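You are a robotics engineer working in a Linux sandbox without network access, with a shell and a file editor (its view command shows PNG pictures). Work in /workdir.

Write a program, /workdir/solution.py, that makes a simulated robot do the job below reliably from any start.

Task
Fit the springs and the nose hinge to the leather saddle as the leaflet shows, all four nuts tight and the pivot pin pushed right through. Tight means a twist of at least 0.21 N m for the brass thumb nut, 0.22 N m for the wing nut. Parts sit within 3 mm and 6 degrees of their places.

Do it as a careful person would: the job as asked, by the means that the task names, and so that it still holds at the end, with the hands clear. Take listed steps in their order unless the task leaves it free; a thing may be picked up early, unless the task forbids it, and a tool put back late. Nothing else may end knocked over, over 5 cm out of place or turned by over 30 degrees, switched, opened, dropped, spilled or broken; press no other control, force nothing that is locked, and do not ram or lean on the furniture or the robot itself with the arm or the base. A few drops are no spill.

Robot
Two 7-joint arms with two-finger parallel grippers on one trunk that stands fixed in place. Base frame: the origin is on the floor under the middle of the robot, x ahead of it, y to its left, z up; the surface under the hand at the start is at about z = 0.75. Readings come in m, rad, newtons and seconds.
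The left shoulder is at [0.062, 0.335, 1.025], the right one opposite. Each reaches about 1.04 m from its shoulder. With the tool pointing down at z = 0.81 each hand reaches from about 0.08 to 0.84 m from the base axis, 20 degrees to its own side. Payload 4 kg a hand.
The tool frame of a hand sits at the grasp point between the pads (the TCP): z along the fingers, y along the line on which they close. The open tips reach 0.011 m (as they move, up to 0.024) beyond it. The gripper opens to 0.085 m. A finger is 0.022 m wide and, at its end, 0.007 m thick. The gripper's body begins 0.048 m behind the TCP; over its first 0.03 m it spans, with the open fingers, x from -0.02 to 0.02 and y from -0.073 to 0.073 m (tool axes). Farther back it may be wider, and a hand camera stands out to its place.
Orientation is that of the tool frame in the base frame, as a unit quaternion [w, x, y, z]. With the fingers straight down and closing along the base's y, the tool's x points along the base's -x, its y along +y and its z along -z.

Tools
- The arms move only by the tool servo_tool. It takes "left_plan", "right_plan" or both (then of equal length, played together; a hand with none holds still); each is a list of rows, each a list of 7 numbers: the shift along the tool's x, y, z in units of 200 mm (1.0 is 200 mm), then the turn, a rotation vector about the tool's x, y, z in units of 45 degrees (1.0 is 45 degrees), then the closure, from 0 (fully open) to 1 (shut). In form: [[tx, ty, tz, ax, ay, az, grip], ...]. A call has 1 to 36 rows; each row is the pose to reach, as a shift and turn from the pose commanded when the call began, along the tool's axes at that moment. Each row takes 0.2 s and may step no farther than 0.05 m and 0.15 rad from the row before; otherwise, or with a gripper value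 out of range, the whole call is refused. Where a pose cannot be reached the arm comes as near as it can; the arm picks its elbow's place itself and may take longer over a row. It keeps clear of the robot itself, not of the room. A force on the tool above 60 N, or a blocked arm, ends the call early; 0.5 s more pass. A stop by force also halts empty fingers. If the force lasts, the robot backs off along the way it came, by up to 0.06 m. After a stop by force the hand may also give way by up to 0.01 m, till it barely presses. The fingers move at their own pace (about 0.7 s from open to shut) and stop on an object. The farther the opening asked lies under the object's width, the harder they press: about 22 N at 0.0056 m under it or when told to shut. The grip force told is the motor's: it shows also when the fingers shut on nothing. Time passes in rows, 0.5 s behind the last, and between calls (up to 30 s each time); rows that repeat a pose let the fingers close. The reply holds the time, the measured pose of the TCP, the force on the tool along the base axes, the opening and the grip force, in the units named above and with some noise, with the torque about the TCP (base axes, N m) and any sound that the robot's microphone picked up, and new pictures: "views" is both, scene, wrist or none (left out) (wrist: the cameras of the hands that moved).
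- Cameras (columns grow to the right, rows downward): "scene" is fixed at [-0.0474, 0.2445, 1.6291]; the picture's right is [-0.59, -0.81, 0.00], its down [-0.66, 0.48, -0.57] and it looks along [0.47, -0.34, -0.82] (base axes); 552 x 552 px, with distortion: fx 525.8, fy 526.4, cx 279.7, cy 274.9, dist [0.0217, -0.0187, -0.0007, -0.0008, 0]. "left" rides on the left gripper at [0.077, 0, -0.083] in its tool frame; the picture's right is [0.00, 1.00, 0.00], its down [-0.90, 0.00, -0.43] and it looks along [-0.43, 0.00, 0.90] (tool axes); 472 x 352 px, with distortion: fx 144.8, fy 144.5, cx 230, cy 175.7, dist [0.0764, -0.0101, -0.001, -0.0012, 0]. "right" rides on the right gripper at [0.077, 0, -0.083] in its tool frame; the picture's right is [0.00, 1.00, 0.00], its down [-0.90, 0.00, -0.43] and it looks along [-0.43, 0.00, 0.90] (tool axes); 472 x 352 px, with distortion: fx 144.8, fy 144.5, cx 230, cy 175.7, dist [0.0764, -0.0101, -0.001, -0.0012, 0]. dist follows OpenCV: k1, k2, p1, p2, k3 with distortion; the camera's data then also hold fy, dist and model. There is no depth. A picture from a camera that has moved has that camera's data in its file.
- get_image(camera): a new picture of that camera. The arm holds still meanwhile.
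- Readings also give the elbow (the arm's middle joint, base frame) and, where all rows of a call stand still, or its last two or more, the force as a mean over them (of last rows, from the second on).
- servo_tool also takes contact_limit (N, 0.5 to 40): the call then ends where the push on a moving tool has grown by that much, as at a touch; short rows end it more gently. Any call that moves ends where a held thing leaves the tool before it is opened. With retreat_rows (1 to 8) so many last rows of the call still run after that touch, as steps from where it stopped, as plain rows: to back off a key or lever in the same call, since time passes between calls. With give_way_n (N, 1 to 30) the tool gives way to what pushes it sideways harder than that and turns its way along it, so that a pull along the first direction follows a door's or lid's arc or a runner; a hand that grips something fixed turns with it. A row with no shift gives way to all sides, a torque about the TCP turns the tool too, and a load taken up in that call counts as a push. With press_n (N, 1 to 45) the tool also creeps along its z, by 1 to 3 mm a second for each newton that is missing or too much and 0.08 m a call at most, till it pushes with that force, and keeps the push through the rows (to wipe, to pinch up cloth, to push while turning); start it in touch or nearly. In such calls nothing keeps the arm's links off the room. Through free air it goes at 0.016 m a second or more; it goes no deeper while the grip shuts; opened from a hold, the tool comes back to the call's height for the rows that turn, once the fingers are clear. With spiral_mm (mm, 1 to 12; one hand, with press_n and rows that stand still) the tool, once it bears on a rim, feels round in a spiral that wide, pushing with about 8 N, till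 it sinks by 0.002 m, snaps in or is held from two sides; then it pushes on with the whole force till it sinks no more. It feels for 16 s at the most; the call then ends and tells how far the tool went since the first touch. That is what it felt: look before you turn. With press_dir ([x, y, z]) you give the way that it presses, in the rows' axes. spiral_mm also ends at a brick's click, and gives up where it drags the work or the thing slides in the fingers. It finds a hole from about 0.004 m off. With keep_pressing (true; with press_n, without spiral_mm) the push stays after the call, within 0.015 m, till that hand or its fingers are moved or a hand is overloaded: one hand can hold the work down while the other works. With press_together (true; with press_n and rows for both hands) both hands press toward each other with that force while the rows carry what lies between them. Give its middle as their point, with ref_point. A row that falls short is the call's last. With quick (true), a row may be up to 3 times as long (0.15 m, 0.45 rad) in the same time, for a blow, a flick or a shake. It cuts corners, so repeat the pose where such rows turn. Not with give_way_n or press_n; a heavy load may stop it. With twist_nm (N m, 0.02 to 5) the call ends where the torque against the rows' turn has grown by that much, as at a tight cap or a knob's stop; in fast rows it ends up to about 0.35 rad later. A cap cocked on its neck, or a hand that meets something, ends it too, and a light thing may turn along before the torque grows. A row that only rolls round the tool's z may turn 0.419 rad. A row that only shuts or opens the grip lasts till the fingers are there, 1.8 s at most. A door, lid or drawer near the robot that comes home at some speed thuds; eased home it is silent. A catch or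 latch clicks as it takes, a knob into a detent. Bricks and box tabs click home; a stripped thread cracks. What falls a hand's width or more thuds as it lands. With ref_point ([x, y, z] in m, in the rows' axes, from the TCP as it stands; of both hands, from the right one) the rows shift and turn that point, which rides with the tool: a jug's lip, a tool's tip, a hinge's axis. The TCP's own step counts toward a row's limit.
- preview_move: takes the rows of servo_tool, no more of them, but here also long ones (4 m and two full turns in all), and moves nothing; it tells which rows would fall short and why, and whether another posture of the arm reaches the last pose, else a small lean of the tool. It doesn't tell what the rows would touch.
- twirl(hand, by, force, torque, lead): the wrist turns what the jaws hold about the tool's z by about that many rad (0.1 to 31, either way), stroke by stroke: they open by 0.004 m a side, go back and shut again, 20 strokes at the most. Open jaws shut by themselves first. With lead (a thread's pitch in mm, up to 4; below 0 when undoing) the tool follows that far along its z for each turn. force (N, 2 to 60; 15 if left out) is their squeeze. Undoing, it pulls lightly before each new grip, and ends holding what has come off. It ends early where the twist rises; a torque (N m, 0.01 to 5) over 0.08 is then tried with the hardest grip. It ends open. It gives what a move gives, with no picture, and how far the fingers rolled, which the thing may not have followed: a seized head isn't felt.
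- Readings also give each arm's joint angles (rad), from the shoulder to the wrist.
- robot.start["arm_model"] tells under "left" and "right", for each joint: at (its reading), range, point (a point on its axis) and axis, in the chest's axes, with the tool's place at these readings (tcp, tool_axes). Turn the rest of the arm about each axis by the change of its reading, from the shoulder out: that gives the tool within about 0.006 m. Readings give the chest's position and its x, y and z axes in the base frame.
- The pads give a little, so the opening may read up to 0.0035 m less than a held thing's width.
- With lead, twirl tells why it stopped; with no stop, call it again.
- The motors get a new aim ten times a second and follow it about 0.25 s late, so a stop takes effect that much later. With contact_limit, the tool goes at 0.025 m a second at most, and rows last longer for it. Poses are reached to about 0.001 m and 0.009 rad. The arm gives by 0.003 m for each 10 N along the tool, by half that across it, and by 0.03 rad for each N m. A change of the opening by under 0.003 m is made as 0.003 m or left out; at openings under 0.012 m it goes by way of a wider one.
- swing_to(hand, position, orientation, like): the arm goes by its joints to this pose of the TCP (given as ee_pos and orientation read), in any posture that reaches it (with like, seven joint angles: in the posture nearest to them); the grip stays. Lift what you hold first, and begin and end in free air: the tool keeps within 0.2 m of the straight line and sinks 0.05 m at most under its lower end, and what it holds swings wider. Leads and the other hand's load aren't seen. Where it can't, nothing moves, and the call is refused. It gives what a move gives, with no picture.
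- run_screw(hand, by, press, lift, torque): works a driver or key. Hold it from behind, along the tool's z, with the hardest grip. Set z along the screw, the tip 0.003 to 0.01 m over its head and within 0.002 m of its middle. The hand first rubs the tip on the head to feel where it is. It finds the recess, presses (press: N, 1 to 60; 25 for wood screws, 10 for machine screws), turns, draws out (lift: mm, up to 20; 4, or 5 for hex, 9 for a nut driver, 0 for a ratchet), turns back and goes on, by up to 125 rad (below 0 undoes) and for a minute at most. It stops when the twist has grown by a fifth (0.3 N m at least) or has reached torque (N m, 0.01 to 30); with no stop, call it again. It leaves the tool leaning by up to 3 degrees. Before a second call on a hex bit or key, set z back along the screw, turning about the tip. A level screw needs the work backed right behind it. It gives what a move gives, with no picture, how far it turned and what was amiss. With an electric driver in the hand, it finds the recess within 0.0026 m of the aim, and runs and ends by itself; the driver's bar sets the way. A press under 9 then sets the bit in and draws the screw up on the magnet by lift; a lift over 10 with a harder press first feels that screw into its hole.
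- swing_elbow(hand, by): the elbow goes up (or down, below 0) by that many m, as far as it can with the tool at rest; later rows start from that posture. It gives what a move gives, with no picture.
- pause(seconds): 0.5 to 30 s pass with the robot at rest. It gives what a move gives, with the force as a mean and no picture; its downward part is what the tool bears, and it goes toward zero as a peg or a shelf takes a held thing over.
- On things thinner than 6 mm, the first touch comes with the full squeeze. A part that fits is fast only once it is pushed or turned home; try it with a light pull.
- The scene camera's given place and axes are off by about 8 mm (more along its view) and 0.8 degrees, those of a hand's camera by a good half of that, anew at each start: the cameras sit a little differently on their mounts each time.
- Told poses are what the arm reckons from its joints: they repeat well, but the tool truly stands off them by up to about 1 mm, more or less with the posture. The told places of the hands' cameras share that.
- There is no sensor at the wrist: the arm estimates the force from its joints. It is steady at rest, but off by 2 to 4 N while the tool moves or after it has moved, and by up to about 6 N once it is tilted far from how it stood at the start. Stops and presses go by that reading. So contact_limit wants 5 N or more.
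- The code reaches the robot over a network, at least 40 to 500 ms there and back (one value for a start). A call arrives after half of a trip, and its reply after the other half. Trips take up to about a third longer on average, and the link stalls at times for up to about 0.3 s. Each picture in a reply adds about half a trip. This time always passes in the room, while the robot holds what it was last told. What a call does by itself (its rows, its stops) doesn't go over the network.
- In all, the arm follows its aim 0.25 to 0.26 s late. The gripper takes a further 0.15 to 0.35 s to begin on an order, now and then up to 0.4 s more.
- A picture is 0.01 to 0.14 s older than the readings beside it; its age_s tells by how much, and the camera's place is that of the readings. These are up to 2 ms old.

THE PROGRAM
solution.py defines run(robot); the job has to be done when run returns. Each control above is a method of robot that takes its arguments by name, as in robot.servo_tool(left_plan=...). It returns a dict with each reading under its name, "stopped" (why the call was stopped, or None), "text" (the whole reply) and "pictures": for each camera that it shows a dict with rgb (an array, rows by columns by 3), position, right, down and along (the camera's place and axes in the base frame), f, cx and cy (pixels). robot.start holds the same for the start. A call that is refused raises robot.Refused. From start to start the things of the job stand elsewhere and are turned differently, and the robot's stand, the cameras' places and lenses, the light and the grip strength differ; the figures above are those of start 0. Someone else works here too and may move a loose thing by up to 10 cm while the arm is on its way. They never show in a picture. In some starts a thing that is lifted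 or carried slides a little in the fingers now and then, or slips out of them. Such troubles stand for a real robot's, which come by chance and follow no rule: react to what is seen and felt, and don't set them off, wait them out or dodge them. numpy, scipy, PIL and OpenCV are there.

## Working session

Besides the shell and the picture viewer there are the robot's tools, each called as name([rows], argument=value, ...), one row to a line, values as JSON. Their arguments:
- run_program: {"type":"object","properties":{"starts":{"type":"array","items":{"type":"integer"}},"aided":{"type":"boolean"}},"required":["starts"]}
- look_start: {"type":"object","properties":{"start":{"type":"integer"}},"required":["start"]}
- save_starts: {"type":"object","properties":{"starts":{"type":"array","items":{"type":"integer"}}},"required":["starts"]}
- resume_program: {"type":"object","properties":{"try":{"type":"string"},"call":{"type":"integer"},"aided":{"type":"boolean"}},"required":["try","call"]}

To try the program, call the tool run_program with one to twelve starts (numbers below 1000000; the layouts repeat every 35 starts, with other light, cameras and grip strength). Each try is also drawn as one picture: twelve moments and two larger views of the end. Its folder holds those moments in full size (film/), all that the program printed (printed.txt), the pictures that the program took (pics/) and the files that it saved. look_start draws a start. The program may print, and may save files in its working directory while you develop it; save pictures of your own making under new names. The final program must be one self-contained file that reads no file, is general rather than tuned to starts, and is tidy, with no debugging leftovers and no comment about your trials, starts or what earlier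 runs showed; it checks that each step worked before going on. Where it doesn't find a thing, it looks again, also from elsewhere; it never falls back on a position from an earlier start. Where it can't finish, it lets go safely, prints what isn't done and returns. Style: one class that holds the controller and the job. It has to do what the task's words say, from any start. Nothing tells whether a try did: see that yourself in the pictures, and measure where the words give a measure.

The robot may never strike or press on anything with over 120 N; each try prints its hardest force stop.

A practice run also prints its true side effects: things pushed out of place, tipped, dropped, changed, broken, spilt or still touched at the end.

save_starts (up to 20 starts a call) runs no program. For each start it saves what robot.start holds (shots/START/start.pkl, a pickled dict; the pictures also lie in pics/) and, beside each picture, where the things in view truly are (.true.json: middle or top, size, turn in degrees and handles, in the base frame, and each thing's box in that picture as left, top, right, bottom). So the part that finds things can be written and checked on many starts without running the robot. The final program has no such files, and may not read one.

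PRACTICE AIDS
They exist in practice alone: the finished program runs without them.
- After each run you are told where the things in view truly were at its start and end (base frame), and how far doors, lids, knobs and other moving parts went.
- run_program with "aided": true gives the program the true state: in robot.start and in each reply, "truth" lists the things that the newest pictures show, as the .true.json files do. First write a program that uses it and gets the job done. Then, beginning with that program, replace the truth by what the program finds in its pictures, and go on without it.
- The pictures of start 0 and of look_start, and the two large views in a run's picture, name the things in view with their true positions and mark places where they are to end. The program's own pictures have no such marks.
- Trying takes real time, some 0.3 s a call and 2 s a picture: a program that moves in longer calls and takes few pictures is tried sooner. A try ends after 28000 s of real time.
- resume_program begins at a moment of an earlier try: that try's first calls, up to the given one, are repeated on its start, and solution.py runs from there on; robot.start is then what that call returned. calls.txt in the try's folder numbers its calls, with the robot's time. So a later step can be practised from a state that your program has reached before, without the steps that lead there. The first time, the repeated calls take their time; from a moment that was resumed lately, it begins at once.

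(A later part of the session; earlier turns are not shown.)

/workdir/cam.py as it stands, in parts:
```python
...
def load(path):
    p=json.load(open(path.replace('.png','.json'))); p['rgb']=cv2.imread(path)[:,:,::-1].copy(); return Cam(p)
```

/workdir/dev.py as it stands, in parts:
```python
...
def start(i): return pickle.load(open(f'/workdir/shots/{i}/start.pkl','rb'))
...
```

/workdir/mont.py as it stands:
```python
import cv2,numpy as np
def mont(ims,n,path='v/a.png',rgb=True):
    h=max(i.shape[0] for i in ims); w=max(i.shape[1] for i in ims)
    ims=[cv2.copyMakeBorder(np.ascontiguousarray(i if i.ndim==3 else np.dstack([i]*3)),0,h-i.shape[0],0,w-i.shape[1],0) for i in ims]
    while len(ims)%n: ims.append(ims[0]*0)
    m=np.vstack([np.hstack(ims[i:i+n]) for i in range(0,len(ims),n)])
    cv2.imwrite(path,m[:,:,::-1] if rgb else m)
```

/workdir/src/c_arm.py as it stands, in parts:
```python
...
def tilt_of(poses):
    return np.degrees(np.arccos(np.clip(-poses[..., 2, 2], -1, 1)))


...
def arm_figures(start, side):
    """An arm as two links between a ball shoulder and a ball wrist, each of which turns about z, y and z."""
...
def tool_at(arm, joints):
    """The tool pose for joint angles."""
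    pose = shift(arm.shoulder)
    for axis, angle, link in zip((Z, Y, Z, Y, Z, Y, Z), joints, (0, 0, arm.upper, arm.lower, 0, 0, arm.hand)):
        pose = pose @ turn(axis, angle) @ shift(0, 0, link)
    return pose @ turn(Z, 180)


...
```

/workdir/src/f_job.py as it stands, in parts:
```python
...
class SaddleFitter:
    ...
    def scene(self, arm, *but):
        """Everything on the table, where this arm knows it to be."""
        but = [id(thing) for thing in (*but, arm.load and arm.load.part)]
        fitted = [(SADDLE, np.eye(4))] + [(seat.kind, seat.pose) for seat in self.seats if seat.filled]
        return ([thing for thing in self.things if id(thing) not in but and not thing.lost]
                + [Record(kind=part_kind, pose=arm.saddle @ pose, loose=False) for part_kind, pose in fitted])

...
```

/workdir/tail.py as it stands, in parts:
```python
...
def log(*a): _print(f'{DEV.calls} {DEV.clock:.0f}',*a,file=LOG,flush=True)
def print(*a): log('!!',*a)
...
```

```bash
cd /workdir && cat tail.py build.sh dev.py lg.sh sm.sh ed.py
```

```text
# ================= development wrapper (not part of the final program)
import pickle, time, traceback, base64, os
FIRST=0
np.set_printoptions(suppress=True, linewidth=200, precision=1)
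KINDS={k.name:k for k in list(globals().values()) if isinstance(k,Record) and hasattr(k,'grips')}
TN={'leather washer':'thick leather washer','spacer':'hinge spacer','spring':'coil spring','cross bar':'spring cross bar','thumb nut':'brass thumb nut'}
LOG=open('log.txt','w'); DEV=Record(calls=0,clock=0,truth=[],pics=0,t0=time.time()); _print=print
def log(*a): _print(f'{DEV.calls} {DEV.clock:.0f}',*a,file=LOG,flush=True)
def print(*a): log('!!',*a)
class Spy:
    def __init__(s,r): s.r=r; s.start=r.start; s.Refused=r.Refused
    def __getattr__(s,n):
        def call(**k):
            if time.time()-DEV.t0>7200: raise TimeoutError('dev time cap')
            DEV.calls+=1
            try: r=getattr(s.r,n)(**k)
            except s.Refused as e: log('  refused',n,*((np.degrees(DEV.last[k['hand']+'_joint angles']).round(),np.degrees(k['like']).round()) if 'like' in k else [e])); raise
            DEV.clock=r.get('clock',DEV.clock)
            if 'left_ee_pos' in r: DEV.last=r
            if r.get('truth'): DEV.truth=r['truth']
            if r['stopped'] and "row's line" not in r['stopped']: log('  stop',n,r['stopped'][:150])
            if n=='twirl': log('  twirl',k['torque'],[l for l in r['text'].split('\n') if not l.startswith(('left','right','chest','clock'))])
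            return r
        return call
def err(kind,pose):
    L=[t for t in DEV.truth if t['name']==TN.get(kind.name,kind.name)]; m=apply(pose,kind.middle)
    if not L: return ''
    t=min(L,key=lambda t:np.linalg.norm(t['centre']-m)); return f"err{(m-t['centre'])*1e3} truetilt {t.get('tilt')}"
SHOTS=open('views.pkl','wb')
def keep(tag,**k): pickle.dump(dict(k,tag=tag,call=DEV.calls),SHOTS); SHOTS.flush()
_fit=fit; _pih=part_in_hand; _pin=pinpoint
def fit(kind,pose,views,slack,*a,**k):
    r=_fit(kind,pose,views,slack,*a,**k); who=traceback.extract_stack(limit=9); name=[w.name for w in who if w.name not in('<genexpr>','best_spin','fit')][-1]
    if name in('has_moved','is_seated','part_in_hand'):
        if name=='is_seated': log('  fit',name,f'{r.score:.2f}',step_between(pose@shift(kind.middle),r.pose@shift(kind.middle)),'pic',DEV.pics)
        keep(name,kind=kind.name,guess=pose,pose=r.pose,score=r.score,pics=[v.n for v in views])
    return r
def part_in_hand(kind,pose,view):
    r=_pih(kind,pose,view); keep('inhand',kind=kind.name,guess=pose,pose=r,pics=[view.n],tool=view.tool)
    log('  inhand',None if r is None else np.r_[(apply(r,kind.middle)-apply(pose,kind.middle))@view.tool[:3,:3]*1e3,angle_between(r[:3,2],pose[:3,2])],'pic',DEV.pics); return r
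def pinpoint(part,views,others):
    r=_pin(part,views,others); log('  pinpoint',part.kind.name,f'{r.score:.2f}',middle_of(r)*1e3,f'tilt {angle_between(r.pose[:3,2],Z):.0f} roll {np.degrees(np.arcsin(.9999*r.pose[2,1])):.0f}',err(r.kind,r.pose),'pic',DEV.pics)
    keep('pinpoint',kind=r.kind.name,guess=part.pose,pose=r.pose,score=r.score,pics=[v.n for v in views],others=[(t.kind.name,t.pose,t.loose) for t in others]); return r
class Dev(SaddleFitter):
    def look(s,arm):
        v=super().look(arm); DEV.pics+=1; v.n=DEV.pics
        keep('view',n=v.n,picture=v.picture,side=arm.side,mount=arm.mount,grey=arm.grey,tool=v.tool,opening=float(v.opening),saddle=arm.saddle,truth=DEV.truth); return v
    def survey(s):
        if STATE:
            st=pickle.loads(base64.b64decode(STATE)); s.outline=st['outline']; s.things=[thing_at(KINDS[n],p) for n,p in st['things']]
            for a,d in zip(s.arms,st['arms']): vars(a).update(d)
            for seat in s.seats[:st['k']]: seat.filled=seat.done=True
            for seat,p in zip(s.seats,st.get('seats',[])): seat.pose=p
            if 'seats' not in st and st['k']==6: s.seats[5].pose,s.seats[6].pose=s.seats[6].pose,s.seats[5].pose
            for a in s.arms: s.look(a)
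        else: super().survey()
        log('survey',len(s.things),[(a.saddle[:2,3]*1e3) for a in s.arms],f'real {time.time()-DEV.t0:.0f}')
    def prep(s):
        for n in range(22):
            L=[t for t in s.things if t.kind.grips and t.kind is not PIN and t.tries<7 and (t.lost or (abs(t.pose[2,2]) if t.kind.reversible else t.pose[2,2])<.97)]
            if not L: break
            t=L[0]; t.tries+=1; log('PREP',t.kind.name,t.tries)
            try:
                p=s.prepare(t,None,(0,0,30,-30)[t.tries%4])
                if abs(t.pose[2,2])<.99 or t.pose[2,2]<0 and not t.kind.reversible: s.carry_out(p) if p else s.free_up(t,None,0)
            except s.setbacks as e: print(e); s.withdraw()
    def take_stock(s,views):
        import fcntl
        with open(f'/tmp/stock{os.getpid()%2}.lock','w') as f: fcntl.flock(f,fcntl.LOCK_EX); super().take_stock(views)
    def fill(s,seat):
        k=[x is seat for x in s.seats].index(True)
        if k<FIRST: return
        if seat.done: return
        pickle.dump(dict(k=k,calls=DEV.calls,clock=DEV.clock,outline=s.outline,seats=[x.pose for x in s.seats],things=[(t.kind.name,t.pose) for t in s.things],arms=[{n:v for n,v in vars(a).items() if n!='view'} for a in s.arms]),open(f'state{k}.pkl','wb'))
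        if STOP==0: s.prep()
        if k>=STOP: raise RuntimeError('dev stop')
        log('SEAT',k,seat.name,f'real {time.time()-DEV.t0:.0f}'); super().fill(seat)
    def take(s,p):
        log('  plan',p.part.kind.name,p.arm.side,'seat' if p.seat else f'down {p.goal[:3,3]*1e3} {angle_between(p.goal[:3,2],Z):.0f}',f'tilt {angle_between(p.pick[:3,2],-Z):.0f}/{angle_between((p.goal@p.grasp)[:3,2],-Z):.0f} cost {p.cost:.0f} spare {p.spare*1e3:.0f} fall {p.fall*1e3:.0f} w{p.hold.width*1e3:.0f}')
        super().take(p); log('  held',f"{s.reading(p.arm,'grip_width')*1e3:.1f}",s.reading(p.arm,'gripper_force'))
    def push(s,arm,pose,*a,**k):
        c=DEV.calls; r=super().push(arm,pose,*a,**k); log('  push',traceback.extract_stack(limit=2)[0].name,f'short {r*1e3:.1f} calls {DEV.calls-c}',s.reading(arm,'contact_force')); return r
    def track_saddle(s,arm,view):
        b=arm.saddle; super().track_saddle(arm,view); log('  saddle',step_between(b,arm.saddle)[[0,1,5]])
    def measure_clevis(s,spin):
        super().measure_clevis(spin); log('  clevis',s.seats[7].pose[:2,3]*1e3,f'{heading(s.seats[4].pose[:,0]):.1f}')
    def shove(s,arm,part): log('  !! SHOVE',part.kind.name); super().shove(arm,part)
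    def wrench(s,arm):
        c=DEV.calls; r=super().wrench(arm); log('  wrench',r,DEV.calls-c,s.reading(arm,'moment')[2]); return r
def run(robot):
    try: Dev(Spy(robot)).work()
    except Exception: print(traceback.format_exc()[-900:])
    log('END',f'real {time.time()-DEV.t0:.0f}')
#!/bin/bash
# ./build.sh -> final; ./build.sh dev [STOP]; ./build.sh dev STOP RUN SEAT -> resume state
cd /workdir; cat src/*.py > solution.py
[ "$1" = dev ] || exit 0
cat tail.py >> solution.py; echo "STOP=${2:-99}" >> solution.py
if [ -n "$3" ]; then echo "STATE='$(base64 -w0 runs/$3/state$4.pkl)'" >> solution.py
python3 -c "
import pickle; s=pickle.load(open('runs/$3/state$4.pkl','rb')); print('calls',s['calls'],'clock',s['clock'])
print([l for l in open('runs/$3/calls.txt') if str(s['clock']) in l][:4])"
else echo "STATE=None" >> solution.py; fi
import os; os.environ["OMP_NUM_THREADS"]=os.environ["OPENBLAS_NUM_THREADS"]="1"
import pickle,glob,sys,time,os
for f in sorted(glob.glob('/workdir/src/*.py')): exec(compile(open(f).read(),f,'exec'))
from mont import mont
np.set_printoptions(suppress=True,linewidth=200,precision=2)
def rawview(p):
    T=shift(p['position']); T[:3,:3]=Rotation.from_matrix(np.c_[p['right'],p['down'],p['along']]).as_matrix()
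    return Record(pose=T,lens=np.array([[p['f'],0,p['cx']],[0,p['fy'],p['cy']],[0,0,1]]),distortion=np.array(p['dist'],float),rgb=p['rgb'])
def tcp(r,h):
    T=shift(r[h+'_ee_pos']); T[:3,:3]=Rotation.from_quat(r[h+'_orientation'],scalar_first=True).as_matrix(); return T
def start(i): return pickle.load(open(f'/workdir/shots/{i}/start.pkl','rb'))
def survey(run,cache=True):
    f=f'/workdir/runs/{run}/cal.pkl'
    S=pickle.load(open(f'/workdir/runs/{run}/shots.pkl','rb')); vs=[]
    for s in S:
        v=hand_view(s,Record(side=s['hand'],mount=np.eye(4),grey=np.ones(3)),s['pose'],s['width']); v.tag=s['tag']; vs.append(v)
    if cache and os.path.exists('/workdir/cache/'+run): cal=pickle.load(open('/workdir/cache/'+run,'rb'))
    else:
        T=rough_saddle(vs[:2]); cal={h:calibrate([v for v in vs if v.side==h and v.tag in (0,1,2)],T) for h in SIDES}
        os.makedirs('/workdir/cache',exist_ok=True); pickle.dump(cal,open('/workdir/cache/'+run,'wb'))
    for v in vs: v.pose=v.told@cal[v.side][0]
    for h in SIDES:
        g=colour_cast([v for v in vs if v.side==h and v.tag in(0,1,2)],cal[h][1])
        for v in vs:
            if v.side==h: v.classes=colour_classes(v.smooth,g)
    tr=[]
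    for s in S:
        for t in s['truth'] or []:
            if not any(o['name']==t['name'] and np.linalg.norm(np.array(o['centre'])-t['centre'])<.005 for o in tr): tr.append(t)
    return vs[2:],cal,tr

TN={'leather washer':'thick leather washer','spacer':'hinge spacer','spring':'coil spring','cross bar':'spring cross bar','thumb nut':'brass thumb nut'}
def match(p,tr):
    L=[t for t in tr if t['name']==TN.get(p.kind.name,p.kind.name)]
    if not L: return None
    return min(L,key=lambda t:np.linalg.norm(np.array(t['centre'])-middle_of(p)))
def draw(v,p,size=200,text=''):
    body,T=p.kind.body,p.pose
    idx=visible_edges(body,apply(inverse(T),v.pose[:3,3])); P=apply(T,body.points[idx]); px=project(v,P); P=P[in_picture(v,px,0)]; px=px[in_picture(v,px,0)]
    if not len(px): return np.zeros((size,size,3),np.uint8)
    c=(px.min(0)+px.max(0))/2; k=size/(np.ptp(px,axis=0).max()+14); M=np.array([[k,0,size/2-k*c[0]],[0,k,size/2-k*c[1]]])
    im=cv2.warpAffine(v.picture['rgb'],M,(size,size),flags=cv2.INTER_CUBIC)
    for q,ok in zip(px*k+M[:,2],is_shown(v,P,px)): cv2.circle(im,tuple(np.round(q*8).astype(int)),6,(0,120,255) if ok else (255,0,255),-1,cv2.LINE_AA,3)
    cv2.putText(im,text,(2,12),0,.42,(0,0,0),3); cv2.putText(im,text,(2,12),0,.42,(255,255,0)); return im
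KINDS={k.name:k for k in list(globals().values()) if isinstance(k,Record) and hasattr(k,'grips')}
def parts_of(run): return [Record(kind=KINDS[n],pose=T,score=sc) for n,T,sc in pickle.load(open('/workdir/cache/'+run+'.parts','rb'))]
def records(run):
    R=[]; f=open(f'/workdir/runs/{run}/views.pkl','rb')
    try:
        while True: R.append(Record(**pickle.load(f)))
    except Exception: pass
    return R
def view_of(R,n):
    r=[r for r in R if r.tag=='view' and r.n==n][0]; v=hand_view(r.picture,r,r.tool,r.opening); v.n=n; v.truth=r.truth; v.saddle=r.saddle; return v
def part_of(r): return Record(kind=KINDS[r.kind],pose=r.pose)
def crop(v,point,half=30,size=240,text=''):
    c=project(v,np.array(point)*MM); k=size/2/half; im=cv2.warpAffine(v.picture['rgb'],np.array([[k,0,size/2-k*c[0]],[0,k,size/2-k*c[1]]]),(size,size),flags=cv2.INTER_CUBIC)
    cv2.putText(im,text or str(getattr(v,'n','')),(2,12),0,.42,(255,255,0)); return im
def rec_at(R,tag,pic): return [r for r in R if r.tag==tag and r.pics[-1]==pic]
def fitter(run,k):
    "offline controller in the state before seat k"
    s=start(int(run.split('start')[1])%35); F=SaddleFitter(Record(start=s,Refused=KeyError)); st=pickle.load(open(f'/workdir/runs/{run}/state{k}.pkl','rb')); R=records(run)
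    F.outline=st['outline']; F.things=[thing_at(KINDS[n],p) for n,p in st['things']]
    for a,d in zip(F.arms,st['arms']): vars(a).update(d); a.view=view_of(R,[r.n for r in R if r.tag=='view' and r.side==a.side][0])
    for x in F.seats[:k]: x.filled=x.done=True
    return F,R
def say(p): return 'None' if not p else f"{p.arm.side} {'seat' if p.seat else 'down%.0f'%angle_between(p.goal[:3,2],Z)} w{p.hold.width*1e3:.0f} tilt {angle_between(p.pick[:3,2],-Z):.0f}/{angle_between((p.goal@p.grasp)[:3,2],-Z):.0f} side {np.degrees(np.arcsin(p.pick[2,1])):.0f} c{p.cost:.0f} sp{p.spare*1e3:.0f}"
def survey_views(F,R,run):
    calls=pickle.load(open(f'/workdir/runs/{run}/state0.pkl','rb'))['calls']; A={a.side:a for a in F.arms}; out=[]
    for r in R:
        if r.tag=='view' and r.call<=calls: v=hand_view(r.picture,A[r.side],r.tool,r.opening); v.truth=r.truth; v.n=r.n; out.append(v)
    return out
#!/bin/bash
# lg.sh RUN [from-regex] : compact log
sed -n "/${2:-.}/,\$p" runs/$1/log.txt | sed -e 's/-0\. /0 /g; s/-0\.\]/0]/; s/0\. /0 /g; s/leather //; s/truetilt/tt/' | tr -s ' ' | cut -c1-190
#!/bin/bash
# sm.sh NNN : setbacks of all runs of a batch
for d in runs/$1_*; do echo "== ${d#runs/} grip $(grep -m1 held $d/log.txt | awk '{print $5}') $(tail -1 $d/log.txt)"; grep -E '!!|Error' $d/log.txt | grep -v "Not done" | sed -e 's/ [0-9]* !! / /; s/ on the / /; s/ stud//; s/leather //g; s/: the /: /' | cut -c1-${2:-110}; done
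def sub(f,a,b,n=1):
    f='/workdir/'+({'a':'src/a_geom.py','b':'src/b_parts.py','c':'src/c_arm.py','d':'src/d_vision.py','e':'src/e_plan.py','f':'src/f_job.py'}.get(f,f))
    s=open(f).read(); assert a in s,(f,a); open(f,'w').write(s.replace(a,b,n))
def redef(f,name,new):
    import re,glob
    f=glob.glob(f'/workdir/src/{f}_*.py')[0]; s=open(f).read()
    m=re.search(r'^( *)def '+name+r'\(.*?\n(?=\n+ {0,4}(?:def|#|@|class)(?<!     def)|\n\n[A-Z]|\Z)' if 0 else r'^( *)def '+name+r'\(',s,re.M); assert m,name
    ind=len(m.group(1)); e=re.compile(r'\n+(?= {0,%d}\S)|\n*\Z'%ind).search(s,m.end())
    open(f,'w').write(s[:m.start()]+new.strip('\n')+s[e.start():] if new else s[:m.start()]+s[e.end():])
```

```bash
cd /workdir && ./lg.sh 049_start123 'SEAT 7' | sed -n '1,/SEAT 9/p' | awk '/push insert/{printf "%s/%s ", $6,$8; next} {print}' | cut -c1-900
```

```text
355 892 SEAT 7 pivot block in the clevis real 1359
365 908 saddle [0 0.5 0 ]
365 908 clevis [-188.4 0.4] -0.7
374 922 pinpoint pivot block 0.51 [ 395. -344. 761.9] tilt 90 roll 89 err[ 1. 0 -0.1] tt 90 pic 60
374 922 plan pivot block right down [ 401.1 -336.1 750.8] 6 tilt 10/74 cost 27 spare 14 fall 0 w8
381 940 push take short 0.1 calls 3 [ 0.6 -1.6 -0.9]
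383 944 held 7.9 22.2
389 956 inhand None pic 62
392 965 push put_down short 8.5 calls 2 [4.6 3.7 4.1]
406 991 pinpoint pivot block 0.42 [ 402.5 -335.9 776.9] tilt 0 roll -0 err[ 1.5 1.1 -0.1] tt 0 pic 65
406 991 plan pivot block right seat tilt 0/0 cost -13 spare 14 fall 0 w8
411 1006 push take short -0.1 calls 1 [ 0.2 -2.3 -0.4]
413 1009 held 7.9 22.5
417 1018 inhand [0.5 0.7 0 1.2] pic 67
417 1018 saddle [-0.2 -0.3 -0.1]
420 1031 push peck short 1.8 calls 2 [ 2.8 -0.1 1.1]
423 1034 fit is_seated 0.35 [ 0.6 -1.4 0.8 -0.1 -0.3 -1.4] pic 68
423 1034 SEAT 8 pivot pin through the clevis real 1489
434 1054 pinpoint pivot pin 0.46 [ 599.6 -446.4 778.9] tilt 90 roll -0 err[ 0.6 0.6 -1.1] tt 1 pic 71
434 1054 plan pivot pin right seat tilt 0/15 cost 3 spare 14 fall 0 w17
440 1073 push take short 0.5 calls 2 [ 1.1 -0.5 -0.1]
442 1077 held 16.8 22.8
446 1084 inhand [-0.7 1.3 1.8 2.9] pic 73
446 1084 saddle [ 0.3 -0.1 0 ]
450 1095 push peck short 53.3 calls 3 [ 2.4 -1.6 -0.2]
454 1101 push peck short 53.1 calls 2 [ 0.2 -1.8 -1.6]
458 1108 push peck short 53.3 calls 2 [ 2.3 -1.5 0.5]
462 1114 push peck short 53.2 calls 2 [ 1.7 -1.6 -0.6]
466 1120 push peck short 53.2 calls 2 [ 2. -2. 1.1]
470 1127 push peck short 53.0 calls 2 [-0.6 -0.6 1.5]
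474 1134 push peck short 52.8 calls 2 [ 0 -1.9 0.9]
478 1140 push peck short 52.6 calls 2 [ 1.2 -1.7 0.7]
482 1146 push peck short 52.8 calls 2 [ 0.5 -1.1 0.3]
486 1152 push peck short 52.8 calls 2 [ 0.6 -1. 0.7]
490 1158 push peck short 52.8 calls 2 [-1.2 -0.2 0.2]
494 1165 push peck short 52.9 calls 2 [ 1. -1.1 -0.3]
498 1171 push peck short 52.7 calls 2 [0.1 0.3 2.3]
502 1177 push peck short 52.6 calls 2 [ 3.2 -0.7 -0.5]
506 1183 push peck short 52.5 calls 2 [ 0 -1.4 0.7]
510 1189 push peck short 52.5 calls 2 [-0.9 -1.3 -0.3]
514 1195 push peck short 52.7 calls 2 [ 0.7 -0.3 1.1]
518 1201 push peck short 52.2 calls 2 [ 0.4 -0.9 2.7]
522 1207 push peck short 52.4 calls 2 [ 0.4 -1.8 2.3]
526 1214 push peck short 52.3 calls 2 [ 0.9 1. -0.4]
530 1220 push peck short 52.3 calls 2 [ 2.3 -0.4 0.4]
534 1226 push peck short 52.4 calls 2 [ 0.6 -0.9 -0.2]
538 1232 push peck short 52.2 calls 2 [ 1.5 -0.3 -1.6]
542 1238 push peck short 52.3 calls 2 [2.8 0.7 0.6]
546 1245 push peck short 52.4 calls 2 [ 1.7 -1.2 0.2]
550 1250 push peck short 52.5 calls 2 [ 2.8 0.4 -1.4]
554 1257 push peck short 52.5 calls 2 [ 0.5 -0.9 0.9]
558 1262 push peck short 52.3 calls 2 [ 1.6 -1.9 0.1]
562 1269 push peck short 52.2 calls 2 [ 2.1 -0.5 0.6]
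566 1275 push peck short 52.1 calls 2 [ 0.8 -3. 2.5]
570 1281 push peck short 52.5 calls 2 [ 0.8 -1.6 -0.1]
574 1287 push peck short 52.1 calls 2 [ 0.2 -2. 1.1]
578 1294 push peck short 51.9 calls 2 [ 2.2 -1.8 0.2]
582 1300 push peck short 52.0 calls 2 [ 1.8 -1.4 2. ]
586 1306 push peck short 51.9 calls 2 [-0.7 -3.1 1.7]
590 1312 push peck short 52.0 calls 2 [ 1.5 -1.6 0.8]
594 1318 push peck short 51.8 calls 2 [-0.5 -0.3 -0.3]
597 1322 !! pivot pin through the clevis: the pivot pin through the clevis does not go in.
600 1326 inhand [0.2 0.2 0.6 2.9] pic 74
603 1334 push put_down short 8.3 calls 2 [0.8 0.4 0.7]
615 1353 saddle [-0.4 0 -0.3]
615 1353 fit is_seated 0.04 [-0.3 1.6 -0.2 0.4 0.4 0 ] pic 77
625 1368 pinpoint pivot pin 0.41 [ 403.2 -286.7 757. ] tilt 86 roll 3 err[0.2 1.3 0 ] tt 30 pic 80
625 1368 plan pivot pin right seat tilt 4/15 cost 4 spare 14 fall 0 w17
630 1384 push take short -0.5 calls 1 [-0.9 -1.9 0.4]
632 1388 held 16.8 23.2
634 1389 inhand [-0.6 0.7 1.7 3.8] pic 82
634 1389 saddle [ 0.3 -0.1 0.1]
638 1400 push peck short 52.0 calls 3 [ 0 -1.2 0 ]
642 1406 push peck short 51.9 calls 2 [-0.7 -2.2 0.1]
646 1412 push peck short 52.1 calls 2 [1.3 0.2 0.9]
650 1418 push peck short 52.1 calls 2 [-0.6 -3.1 0.9]
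654 1424 push peck short 52.0 calls 2 [ 0.5 -0.8 1.8]
658 1431 push peck short 51.8 calls 2 [ 0.5 -0.8 1.1]
662 1437 push peck short 51.8 calls 2 [0.9 1.4 1.3]
670 1458 push peck short 4.2 calls 6 [ 1.3 -0.6 1.1]
673 1462 fit is_seated 0.42 [-0.1 -2.6 0.5 2.4 1. 0.2] pic 83
673 1462 SEAT 9 spring on the right long stud real 1970
```

```bash
cd /workdir && for d in runs/041_* runs/046_* runs/049_*; do grep -B3 -E "slipped out" $d/log.txt | grep -E "plan|stop|slipped|held" | tr '\n' '|' | sed -e 's/leather //g' | tr -s ' ' | sed "s#^#${d#runs/} #; s/fingers.|/\n   /g" | cut -c1-260; done | grep -v '^ *$' | head -70
```

```text
041_start79 505 1024 plan spring left seat tilt 50/40 cost 12 spare 14 fall 0 w38|515 1045 stop servo_tool stopped in row 5 (left hand): the held thing left the tool; the commanded pose is now the measured one|516 1047 !! spring on the left long stud: the spri
041_start82 317 630 held 38.5 30.2|323 636 stop swing_to stopped (left hand): the held thing left the tool; the commanded pose is now the measured one|324 638 !! wing nut on the rear nose stud: the wing nut slipped out of the 
   772 1560 held 27.8 31.3|774 1567 stop swing_to stopped (right hand): the held thing left the tool; the commanded pose is now the measured one|775 1568 !! thumb nut on the right long stud: the thumb nut slipped out of the 
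041_start83 214 452 held 37.6 31.4|217 457 stop swing_to stopped (right hand): the held thing left the tool; the commanded pose is now the measured one|218 459 !! wing nut on the front nose stud: the wing nut slipped out of the 
041_start85 226 489 held 37.2 44.1|233 503 stop servo_tool stopped in row 22 (right hand): the held thing left the tool; the commanded pose is now the measured one|234 504 !! wing nut on the front nose stud: the wing nut slipped out of the 
046_start18 465 959 held 8.0 34.4|466 960 stop servo_tool stopped in row 4 (right hand): the held thing left the tool; the commanded pose is now the measured one|467 962 !! pivot block in the clevis: the pivot block slipped out of the 
   495 1002 held 23.9 34.9|497 1011 stop swing_to stopped (right hand): the held thing left the tool; the commanded pose is now the measured one|498 1012 !! pivot block in the clevis: the pivot block slipped out of the 
   551 1112 held 8.0 35.0|552 1113 stop servo_tool stopped in row 4 (right hand): the held thing left the tool; the commanded pose is now the measured one|553 1115 !! pivot block in the clevis: the pivot block slipped out of the 
046_start19 229 564 held 37.2 42.8|236 579 stop servo_tool stopped in row 23 (right hand): the held thing left the tool; the commanded pose is now the measured one|237 581 !! wing nut on the front nose stud: the wing nut slipped out of the 
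046_start20 740 1608 plan thumb nut right seat tilt 0/0 cost -15 spare 14 fall 0 w28|747 1625 stop servo_tool stopped in row 6 (right hand): the held thing left the tool; the commanded pose is now the measured one|748 1626 !! thumb nut on the right long stud: 
046_start21 537 1250 held 16.8 21.2|539 1254 stop swing_to stopped (right hand): the held thing left the tool; the commanded pose is now the measured one|540 1256 !! pivot pin through the clevis: the pivot pin slipped out of the 
   898 2152 held 27.2 20.1|899 2154 stop servo_tool stopped in row 6 (left hand): the held thing left the tool; the commanded pose is now the measured one|900 2156 !! thumb nut on the left long stud: the thumb nut slipped out of the 
046_start25 890 1926 plan thumb nut left seat tilt 0/5 cost 81 spare 14 fall 0 w28|897 1940 stop servo_tool stopped in row 6 (left hand): the held thing left the tool; the commanded pose is now the measured one|898 1942 !! thumb nut on the left long stud: the 
046_start26 177 402 plan nose hinge right seat tilt 10/10 cost -7 spare 14 fall 0 w38|184 424 stop servo_tool stopped in row 5 (right hand): the held thing left the tool; the commanded pose is now the measured one|185 426 !! nose hinge on the nose studs: the n
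046_start28 173 390 held 38.1 40.3|174 392 stop servo_tool stopped in row 3 (right hand): the held thing left the tool; the commanded pose is now the measured one|175 394 !! nose hinge on the nose studs: the nose hinge slipped out of the 
049_start110 110 263 plan spacer left down [730. 202.2 754.1] 30 tilt 10/50 cost 33 spare 14 fall 0 w16|117 298 stop servo_tool stopped in row 6 (left hand): the held thing left the tool; the commanded pose is now the measured one|118 300 !! spacer on the rear
   661 1524 held 36.4 43.2|662 1526 stop servo_tool stopped in row 4 (left hand): the held thing left the tool; the commanded pose is now the measured one|663 1527 !! spring on the left long stud: the spring slipped out of the 
049_start119 313 709 held 38.4 30.6|318 722 stop swing_to stopped (right hand): the held thing left the tool; the commanded pose is now the measured one|319 724 !! wing nut on the rear nose stud: the wing nut slipped out of the 
049_start127 493 1136 held 37.7 41.6|494 1138 stop servo_tool stopped in row 6 (left hand): the held thing left the tool; the commanded pose is now the measured one|495 1140 !! spring on the right long stud: the spring slipped out of the 
049_start128 207 448 held 16.8 41.5|209 453 stop swing_to stopped (right hand): the held thing left the tool; the commanded pose is now the measured one|210 454 !! wing nut on the front nose stud: the wing nut slipped out of the 
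   351 747 held 37.2 40.8|358 759 stop servo_tool stopped in row 22 (right hand): the held thing left the tool; the commanded pose is now the measured one|359 761 !! wing nut on the rear nose stud: the wing nut slipped out of the 
049_start134 588 1238 held 36.7 26.1|589 1240 stop servo_tool stopped in row 5 (left hand): the held thing left the tool; the commanded pose is now the measured one|590 1242 !! spring on the right long stud: the spring slipped out of the 
   981 2087 plan thumb nut left seat tilt 0/0 cost -15 spare 14 fall 0 w28|988 2110 stop servo_tool stopped in row 6 (left hand): the held thing left the tool; the commanded pose is now the measured one|989 2111 !! thumb nut on the left long stud: the thumb nu
049_start135 580 1182 held 37.5 42.0|581 1184 stop servo_tool stopped in row 6 (left hand): the held thing left the tool; the commanded pose is now the measured one|582 1186 !! spring on the left long stud: the spring slipped out of the 
049_start137 528 1215 held 37.6 20.6|530 1220 stop swing_to stopped (left hand): the held thing left the tool; the commanded pose is now the measured one|531 1222 !! spring on the right long stud: the spring slipped out of the 
049_start138 526 1314 held 37.3 36.4|528 1318 stop swing_to stopped (left hand): the held thing left the tool; the commanded pose is now the measured one|529 1320 !! spring on the right long stud: the spring slipped out of the 
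049_start139 584 1348 held 8.1 36.0|585 1350 stop servo_tool stopped in row 4 (right hand): the held thing left the tool; the commanded pose is now the measured one|586 1352 !! pivot block in the clevis: the pivot block slipped out of the 
```

```bash
cd /workdir && cat > /tmp/pk.py <<'E'
import sys,glob,re
seat=int(sys.argv[1])
for b in sys.argv[2:]:
  for d in sorted(glob.glob(f'/workdir/runs/{b}_*')):
    try: L=open(d+'/log.txt').read().split('\n')
    except: continue
    on=False; out=[]; pk=[]
    for l in L:
        if 'SEAT ' in l: on=f'SEAT {seat} ' in l
        if not on: continue
        if 'push peck' in l: pk.append(float(l.split('short')[1].split()[0])); continue
        if pk: out.append(f'pecks {len(pk)} ({pk[0]:.0f}..{pk[-1]:.0f})'); pk=[]
        if 'inhand' in l: out.append(re.sub(r'\s+',' ',l.split('inhand')[1].split('pic')[0]))
        if ' plan ' in l: out.append('T'+l.split('tilt ')[1].split()[0])
        if 'clevis [' in l: out.append('clevis'+re.sub(r'\s+',' ',l.split('clevis')[1]))
        if 'is_seated' in l: last=re.sub(r'\s+',' ',l.split('is_seated')[1].split('pic')[0]); out.append('S'+last) if not out or not out[-1].startswith('S') else None
    print(d.split('/')[-1][:3],d.split('start')[1],' '.join(out).replace('-0. ','0 ').replace('0. ','0 ')[:230])
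E
python3 /tmp/pk.py 8 041 046 049
```

```text
041 70 T0/0  [ 0.2 0.7 -0.6 0.3]  S 0.48 [ 0.3 -1.7 1.1 -0.2 -0.5 0.2] 
041 71 T0/15  [0.7 0.3 0.3 0.4]  S 0.45 [-0.6 -1.1 0.9 1.6 0.2 0.2] 
041 73 T0/15  [ 0 -0.3 0.6 1. ]  S 0.39 [ 0.6 -0.6 0.7 2.2 -1.8 0.7] 
041 75 T0/15  [-0.1 0.1 -0.2 0.6]  S 0.49 [ 0.2 -1.5 0.1 -0.6 -0.3 0.1] 
041 77 T0/15  [-0.1 1.2 0.8 0.6]  S 0.41 [-0.5 -2.5 0.7 1.3 0.8 -0.3] 
041 78 T0/0  [-0.3 -0.3 0.3 0.4]  S 0.41 [-0.5 -1.6 0.2 0.6 0 0 ] 
041 79 T0/15  [ 1. -0.4 0.3 0.1]  S 0.36 [-0.1 -1. -0.4 1.8 -2.7 0.5] 
041 80 
041 81 T0/0  [-0.1 1. 0.3 0.5]  S 0.38 [ 0.2 -1.2 0.2 1.4 -0.7 -0.1] 
041 82 T0/15  [-0.2 0.1 0.6 0.3]  S 0.37 [ 0.8 -0.4 1.2 3.5 -1.7 0.7] 
041 83 T0/15  [ 0.2 -0.1 -0.7 0.3]  S 0.50 [ 0.1 -1.6 0.8 -0.2 -0.3 -0.2] 
041 85 T0/15  [0.1 0.6 0.1 0.4]  S 0.35 [ 0.4 -0.2 0.3 2.3 -2.2 -0.1] 
046 112 
046 16 T0/0  [-0.7 -0.2 0.1 0.7]  pecks 2 (52..5) S 0.33 [-0.5 -1.6 0 1.8 1.5 -0.7] 
046 17 T0/15  [-0.6 0.5 1.9 0.6]  pecks 1 (5..5) S 0.36 [ 0.3 -0.1 1.1 2.1 -0.3 0.2] 
046 18 
046 19 T0/0  [ 0 -0.6 0.4 0.3]  pecks 1 (4..4) S 0.40 [-0.3 -0.8 0 1.3 0.9 0 ] 
046 20 T0/15  [0.5 1.1 0.2 0.5]  pecks 1 (4..4) S 0.44 [-0.1 -1.8 0.2 -0.4 -0.4 0.1] 
046 21 T0/15 T5/15  [ 1.6 -0.4 1.1 0.3]  pecks 1 (4..4) S 0.41 [-0.6 -1.7 0 0.8 1.3 -0.1] 
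046 24 T0/0  [ 0 -0.1 -0.4 0.8]  pecks 1 (4..4) S 0.46 [-0.3 -1.1 0.6 0.6 0 0 ] 
046 25 T0/15  [-0.3 0.1 -0.5 0.4]  pecks 1 (5..5) S 0.50 [ 0 -1.9 1. -0.4 -0.3 -0.1] 
046 26 T0/0  [ 0.8 0.1 -0.3 1. ]  pecks 1 (4..4) S 0.40 [-0.7 -0.9 0.1 1. 0.7 -0.1] 
046 27 T0/15  [ 0.5 0.6 -0.4 0.4]  pecks 1 (4..4) S 0.36 [ 0.6 -0.6 0.1 1.8 -1.6 0 ] 
046 28 
049 110 T0/15  [-0.4 0.6 -0.8 0.6]  pecks 1 (5..5) S 0.44 [ 0.1 -1.7 0.8 0.5 0.1 0.2] 
049 115 T0/15  [0.2 0.7 0.5 0.1]  pecks 1 (4..4) S 0.40 [-0.7 -1. 0.3 0.6 1.4 0 ] 
049 119 
049 123 T0/15  [-0.7 1.3 1.8 2.9]  pecks 37 (53..52)  [0.2 0.2 0.6 2.9]  S 0.04 [-0.3 1.6 -0.2 0.4 0.4 0 ]  T4/15  [-0.6 0.7 1.7 3.8]  pecks 8 (52..4) S 0.42 [-0.1 -2.6 0.5 2.4 1. 0.2] 
049 127 T15/0  [ 0.5 0.4 -1.1 0.9]  pecks 1 (5..5) S 0.42 [-0.3 -0.5 0.5 1.4 -0.7 0.1] 
049 128 T0/15  [-0.2 0 -0.3 0.6]  pecks 1 (4..4) S 0.44 [-0.4 -1. 0.8 2.1 1.8 0.3] 
049 134 T0/0  [-0.2 1. -0.2 0.8]  pecks 1 (6..6) S 0.31 [0.7 1.1 0.2 0.2 0.9 0.2] 
049 135 T0/15  [ 0.4 0.6 -0.9 1. ]  pecks 1 (4..4) S 0.40 [-0.5 -0.8 0.6 1.2 0.3 0.1] 
049 136 T0/15  [-1. 0.5 1. 1.3]  pecks 1 (5..5) S 0.40 [ 0.5 -0.6 0.1 1.5 -1.5 0.1] 
049 137 T0/0  [-0.1 0.2 -0.7 0.5]  pecks 1 (4..4) S 0.37 [-0.8 -1. -0.3 1.5 0.1 0 ] 
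049 138 T0/15  [-0.3 0.1 0 0.7]  pecks 1 (4..4) S 0.40 [ 0.4 -0.7 0.1 1.5 -2.2 -0.2] 
049 139 T0/15  [0.2 0.5 0.2 0.5]  pecks 1 (5..5) S 0.43 [-0.1 -0.8 0.8 2.3 1.5 0.4] 
```

```bash
cd /workdir && ./lg.sh 049_start119 'SEAT 6' | head -22; sed -n '312,321p' runs/049_start119/calls.txt | cut -c1-330; python3 - <<'E'
import pickle,numpy as np
np.set_printoptions(suppress=True,precision=0)
s=pickle.load(open('/workdir/runs/049_start119/state6.pkl','rb')); print(s['outline'].tolist().__len__(), (s['outline'].min(0)*1e3), s['outline'].max(0)*1e3, s['arms'][0]['saddle'][:2,3]*1e3)
E
```

```text
295 673 SEAT 6 wing nut on the rear nose stud real 836
306 691 pinpoint wing nut 0.53 [ 340 -375.3 758.3] tilt 90 roll 0 pic 57
306 691 plan wing nut right down [ 416.5 -344.9 763.8] 27 tilt 0/63 cost 43 spare 14 fall 0 w38
311 705 push take short 0.1 calls 1 [-1.6 1.2 1.3]
313 709 held 38.4 30.6
316 711 refused swing_to [-33. 18. -28. 130 15. 35. -48.] [-74. 52. -32. 128. -54. 43. 159.]
318 722 stop swing_to stopped (right hand): the held thing left the tool; the commanded pose is now the measured one
319 724 !! wing nut on the rear nose stud: the wing nut slipped out of the fingers.
329 740 !! wing nut on the rear nose stud: the wing nut is nowhere near its last place.
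333 771 saddle [-1.4 0.3 -0.2]
355 817 saddle [ 0.1 -0.4 0 ]
377 892 saddle [0 0.3 0 ]
399 936 saddle [-0.1 0.1 0 ]
421 1007 saddle [-0.2 -0.1 0 ]
443 1052 saddle [ 0.3 -0.1 0 ]
465 1124 saddle [-0.1 0 0 ]
487 1169 saddle [ 0 -0.1 0 ]
509 1239 saddle [-0.2 0.3 0 ]
531 1284 saddle [ 0.1 -0.2 0 ]
553 1359 saddle [-0.1 0.1 -0.1]
575 1403 saddle [ 0.3 0 0.1]
597 1474 saddle [-0.3 0.2 0 ]
312 707.0 s servo_tool
313 709.0 s servo_tool
314 710.1 s servo_tool
315 711.0 s servo_tool
316 717.5 s swing_to
317 721.8 s swing_to
318 723.5 s pause
319 725.0 s servo_tool
320 732.1 s swing_to
321 734.0 s servo_tool
32 [ 326. -630.] [917. 353.] [ 605. -120.]
```

```bash
cd /workdir && cat > /tmp/a1.py <<'E'
exec(open('/workdir/dev.py').read())
arm=arm_figures(start(14),'right')
a=np.array([-33,18,-28,130,15,35,-48.])*arm.signs; b=np.array([-74,52,-32,128,-54,43,159.])*arm.signs
for j in np.linspace(a,b,9): T=tool_at(arm,j); print((T[:3,3]*1e3).round(),tilt_of(T).round())
E
python3 /tmp/a1.py; python3 - <<'E'
import json,glob
for s in (14,):
    t=json.load(open(glob.glob(f'/workdir/shots/{s}/pics/*scene.true.json')[0])); 
    L=t if isinstance(t,list) else t.get('things',t)
    print([x['name'] for x in L])
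E
```

```text
[ 348. -383.  858.] 0.0
[ 330. -371.  842.] 9.0
[ 320. -356.  832.] 17.0
[ 319. -341.  828.] 25.0
[ 325. -329.  829.] 34.0
[ 340. -321.  833.] 42.0
[ 360. -322.  840.] 49.0
[ 385. -332.  849.] 56.0
[ 410. -354.  857.] 63.0
['coil spring', 'spring cup', 'thick leather washer', 'coil spring', 'spring cup', 'thick leather washer', 'spring cross bar', 'thick leather washer', 'hinge spacer', 'thick leather washer', 'hinge spacer', 'nose hinge', 'pivot block', 'pivot pin', 'brass thumb nut', 'brass thumb nut']
```

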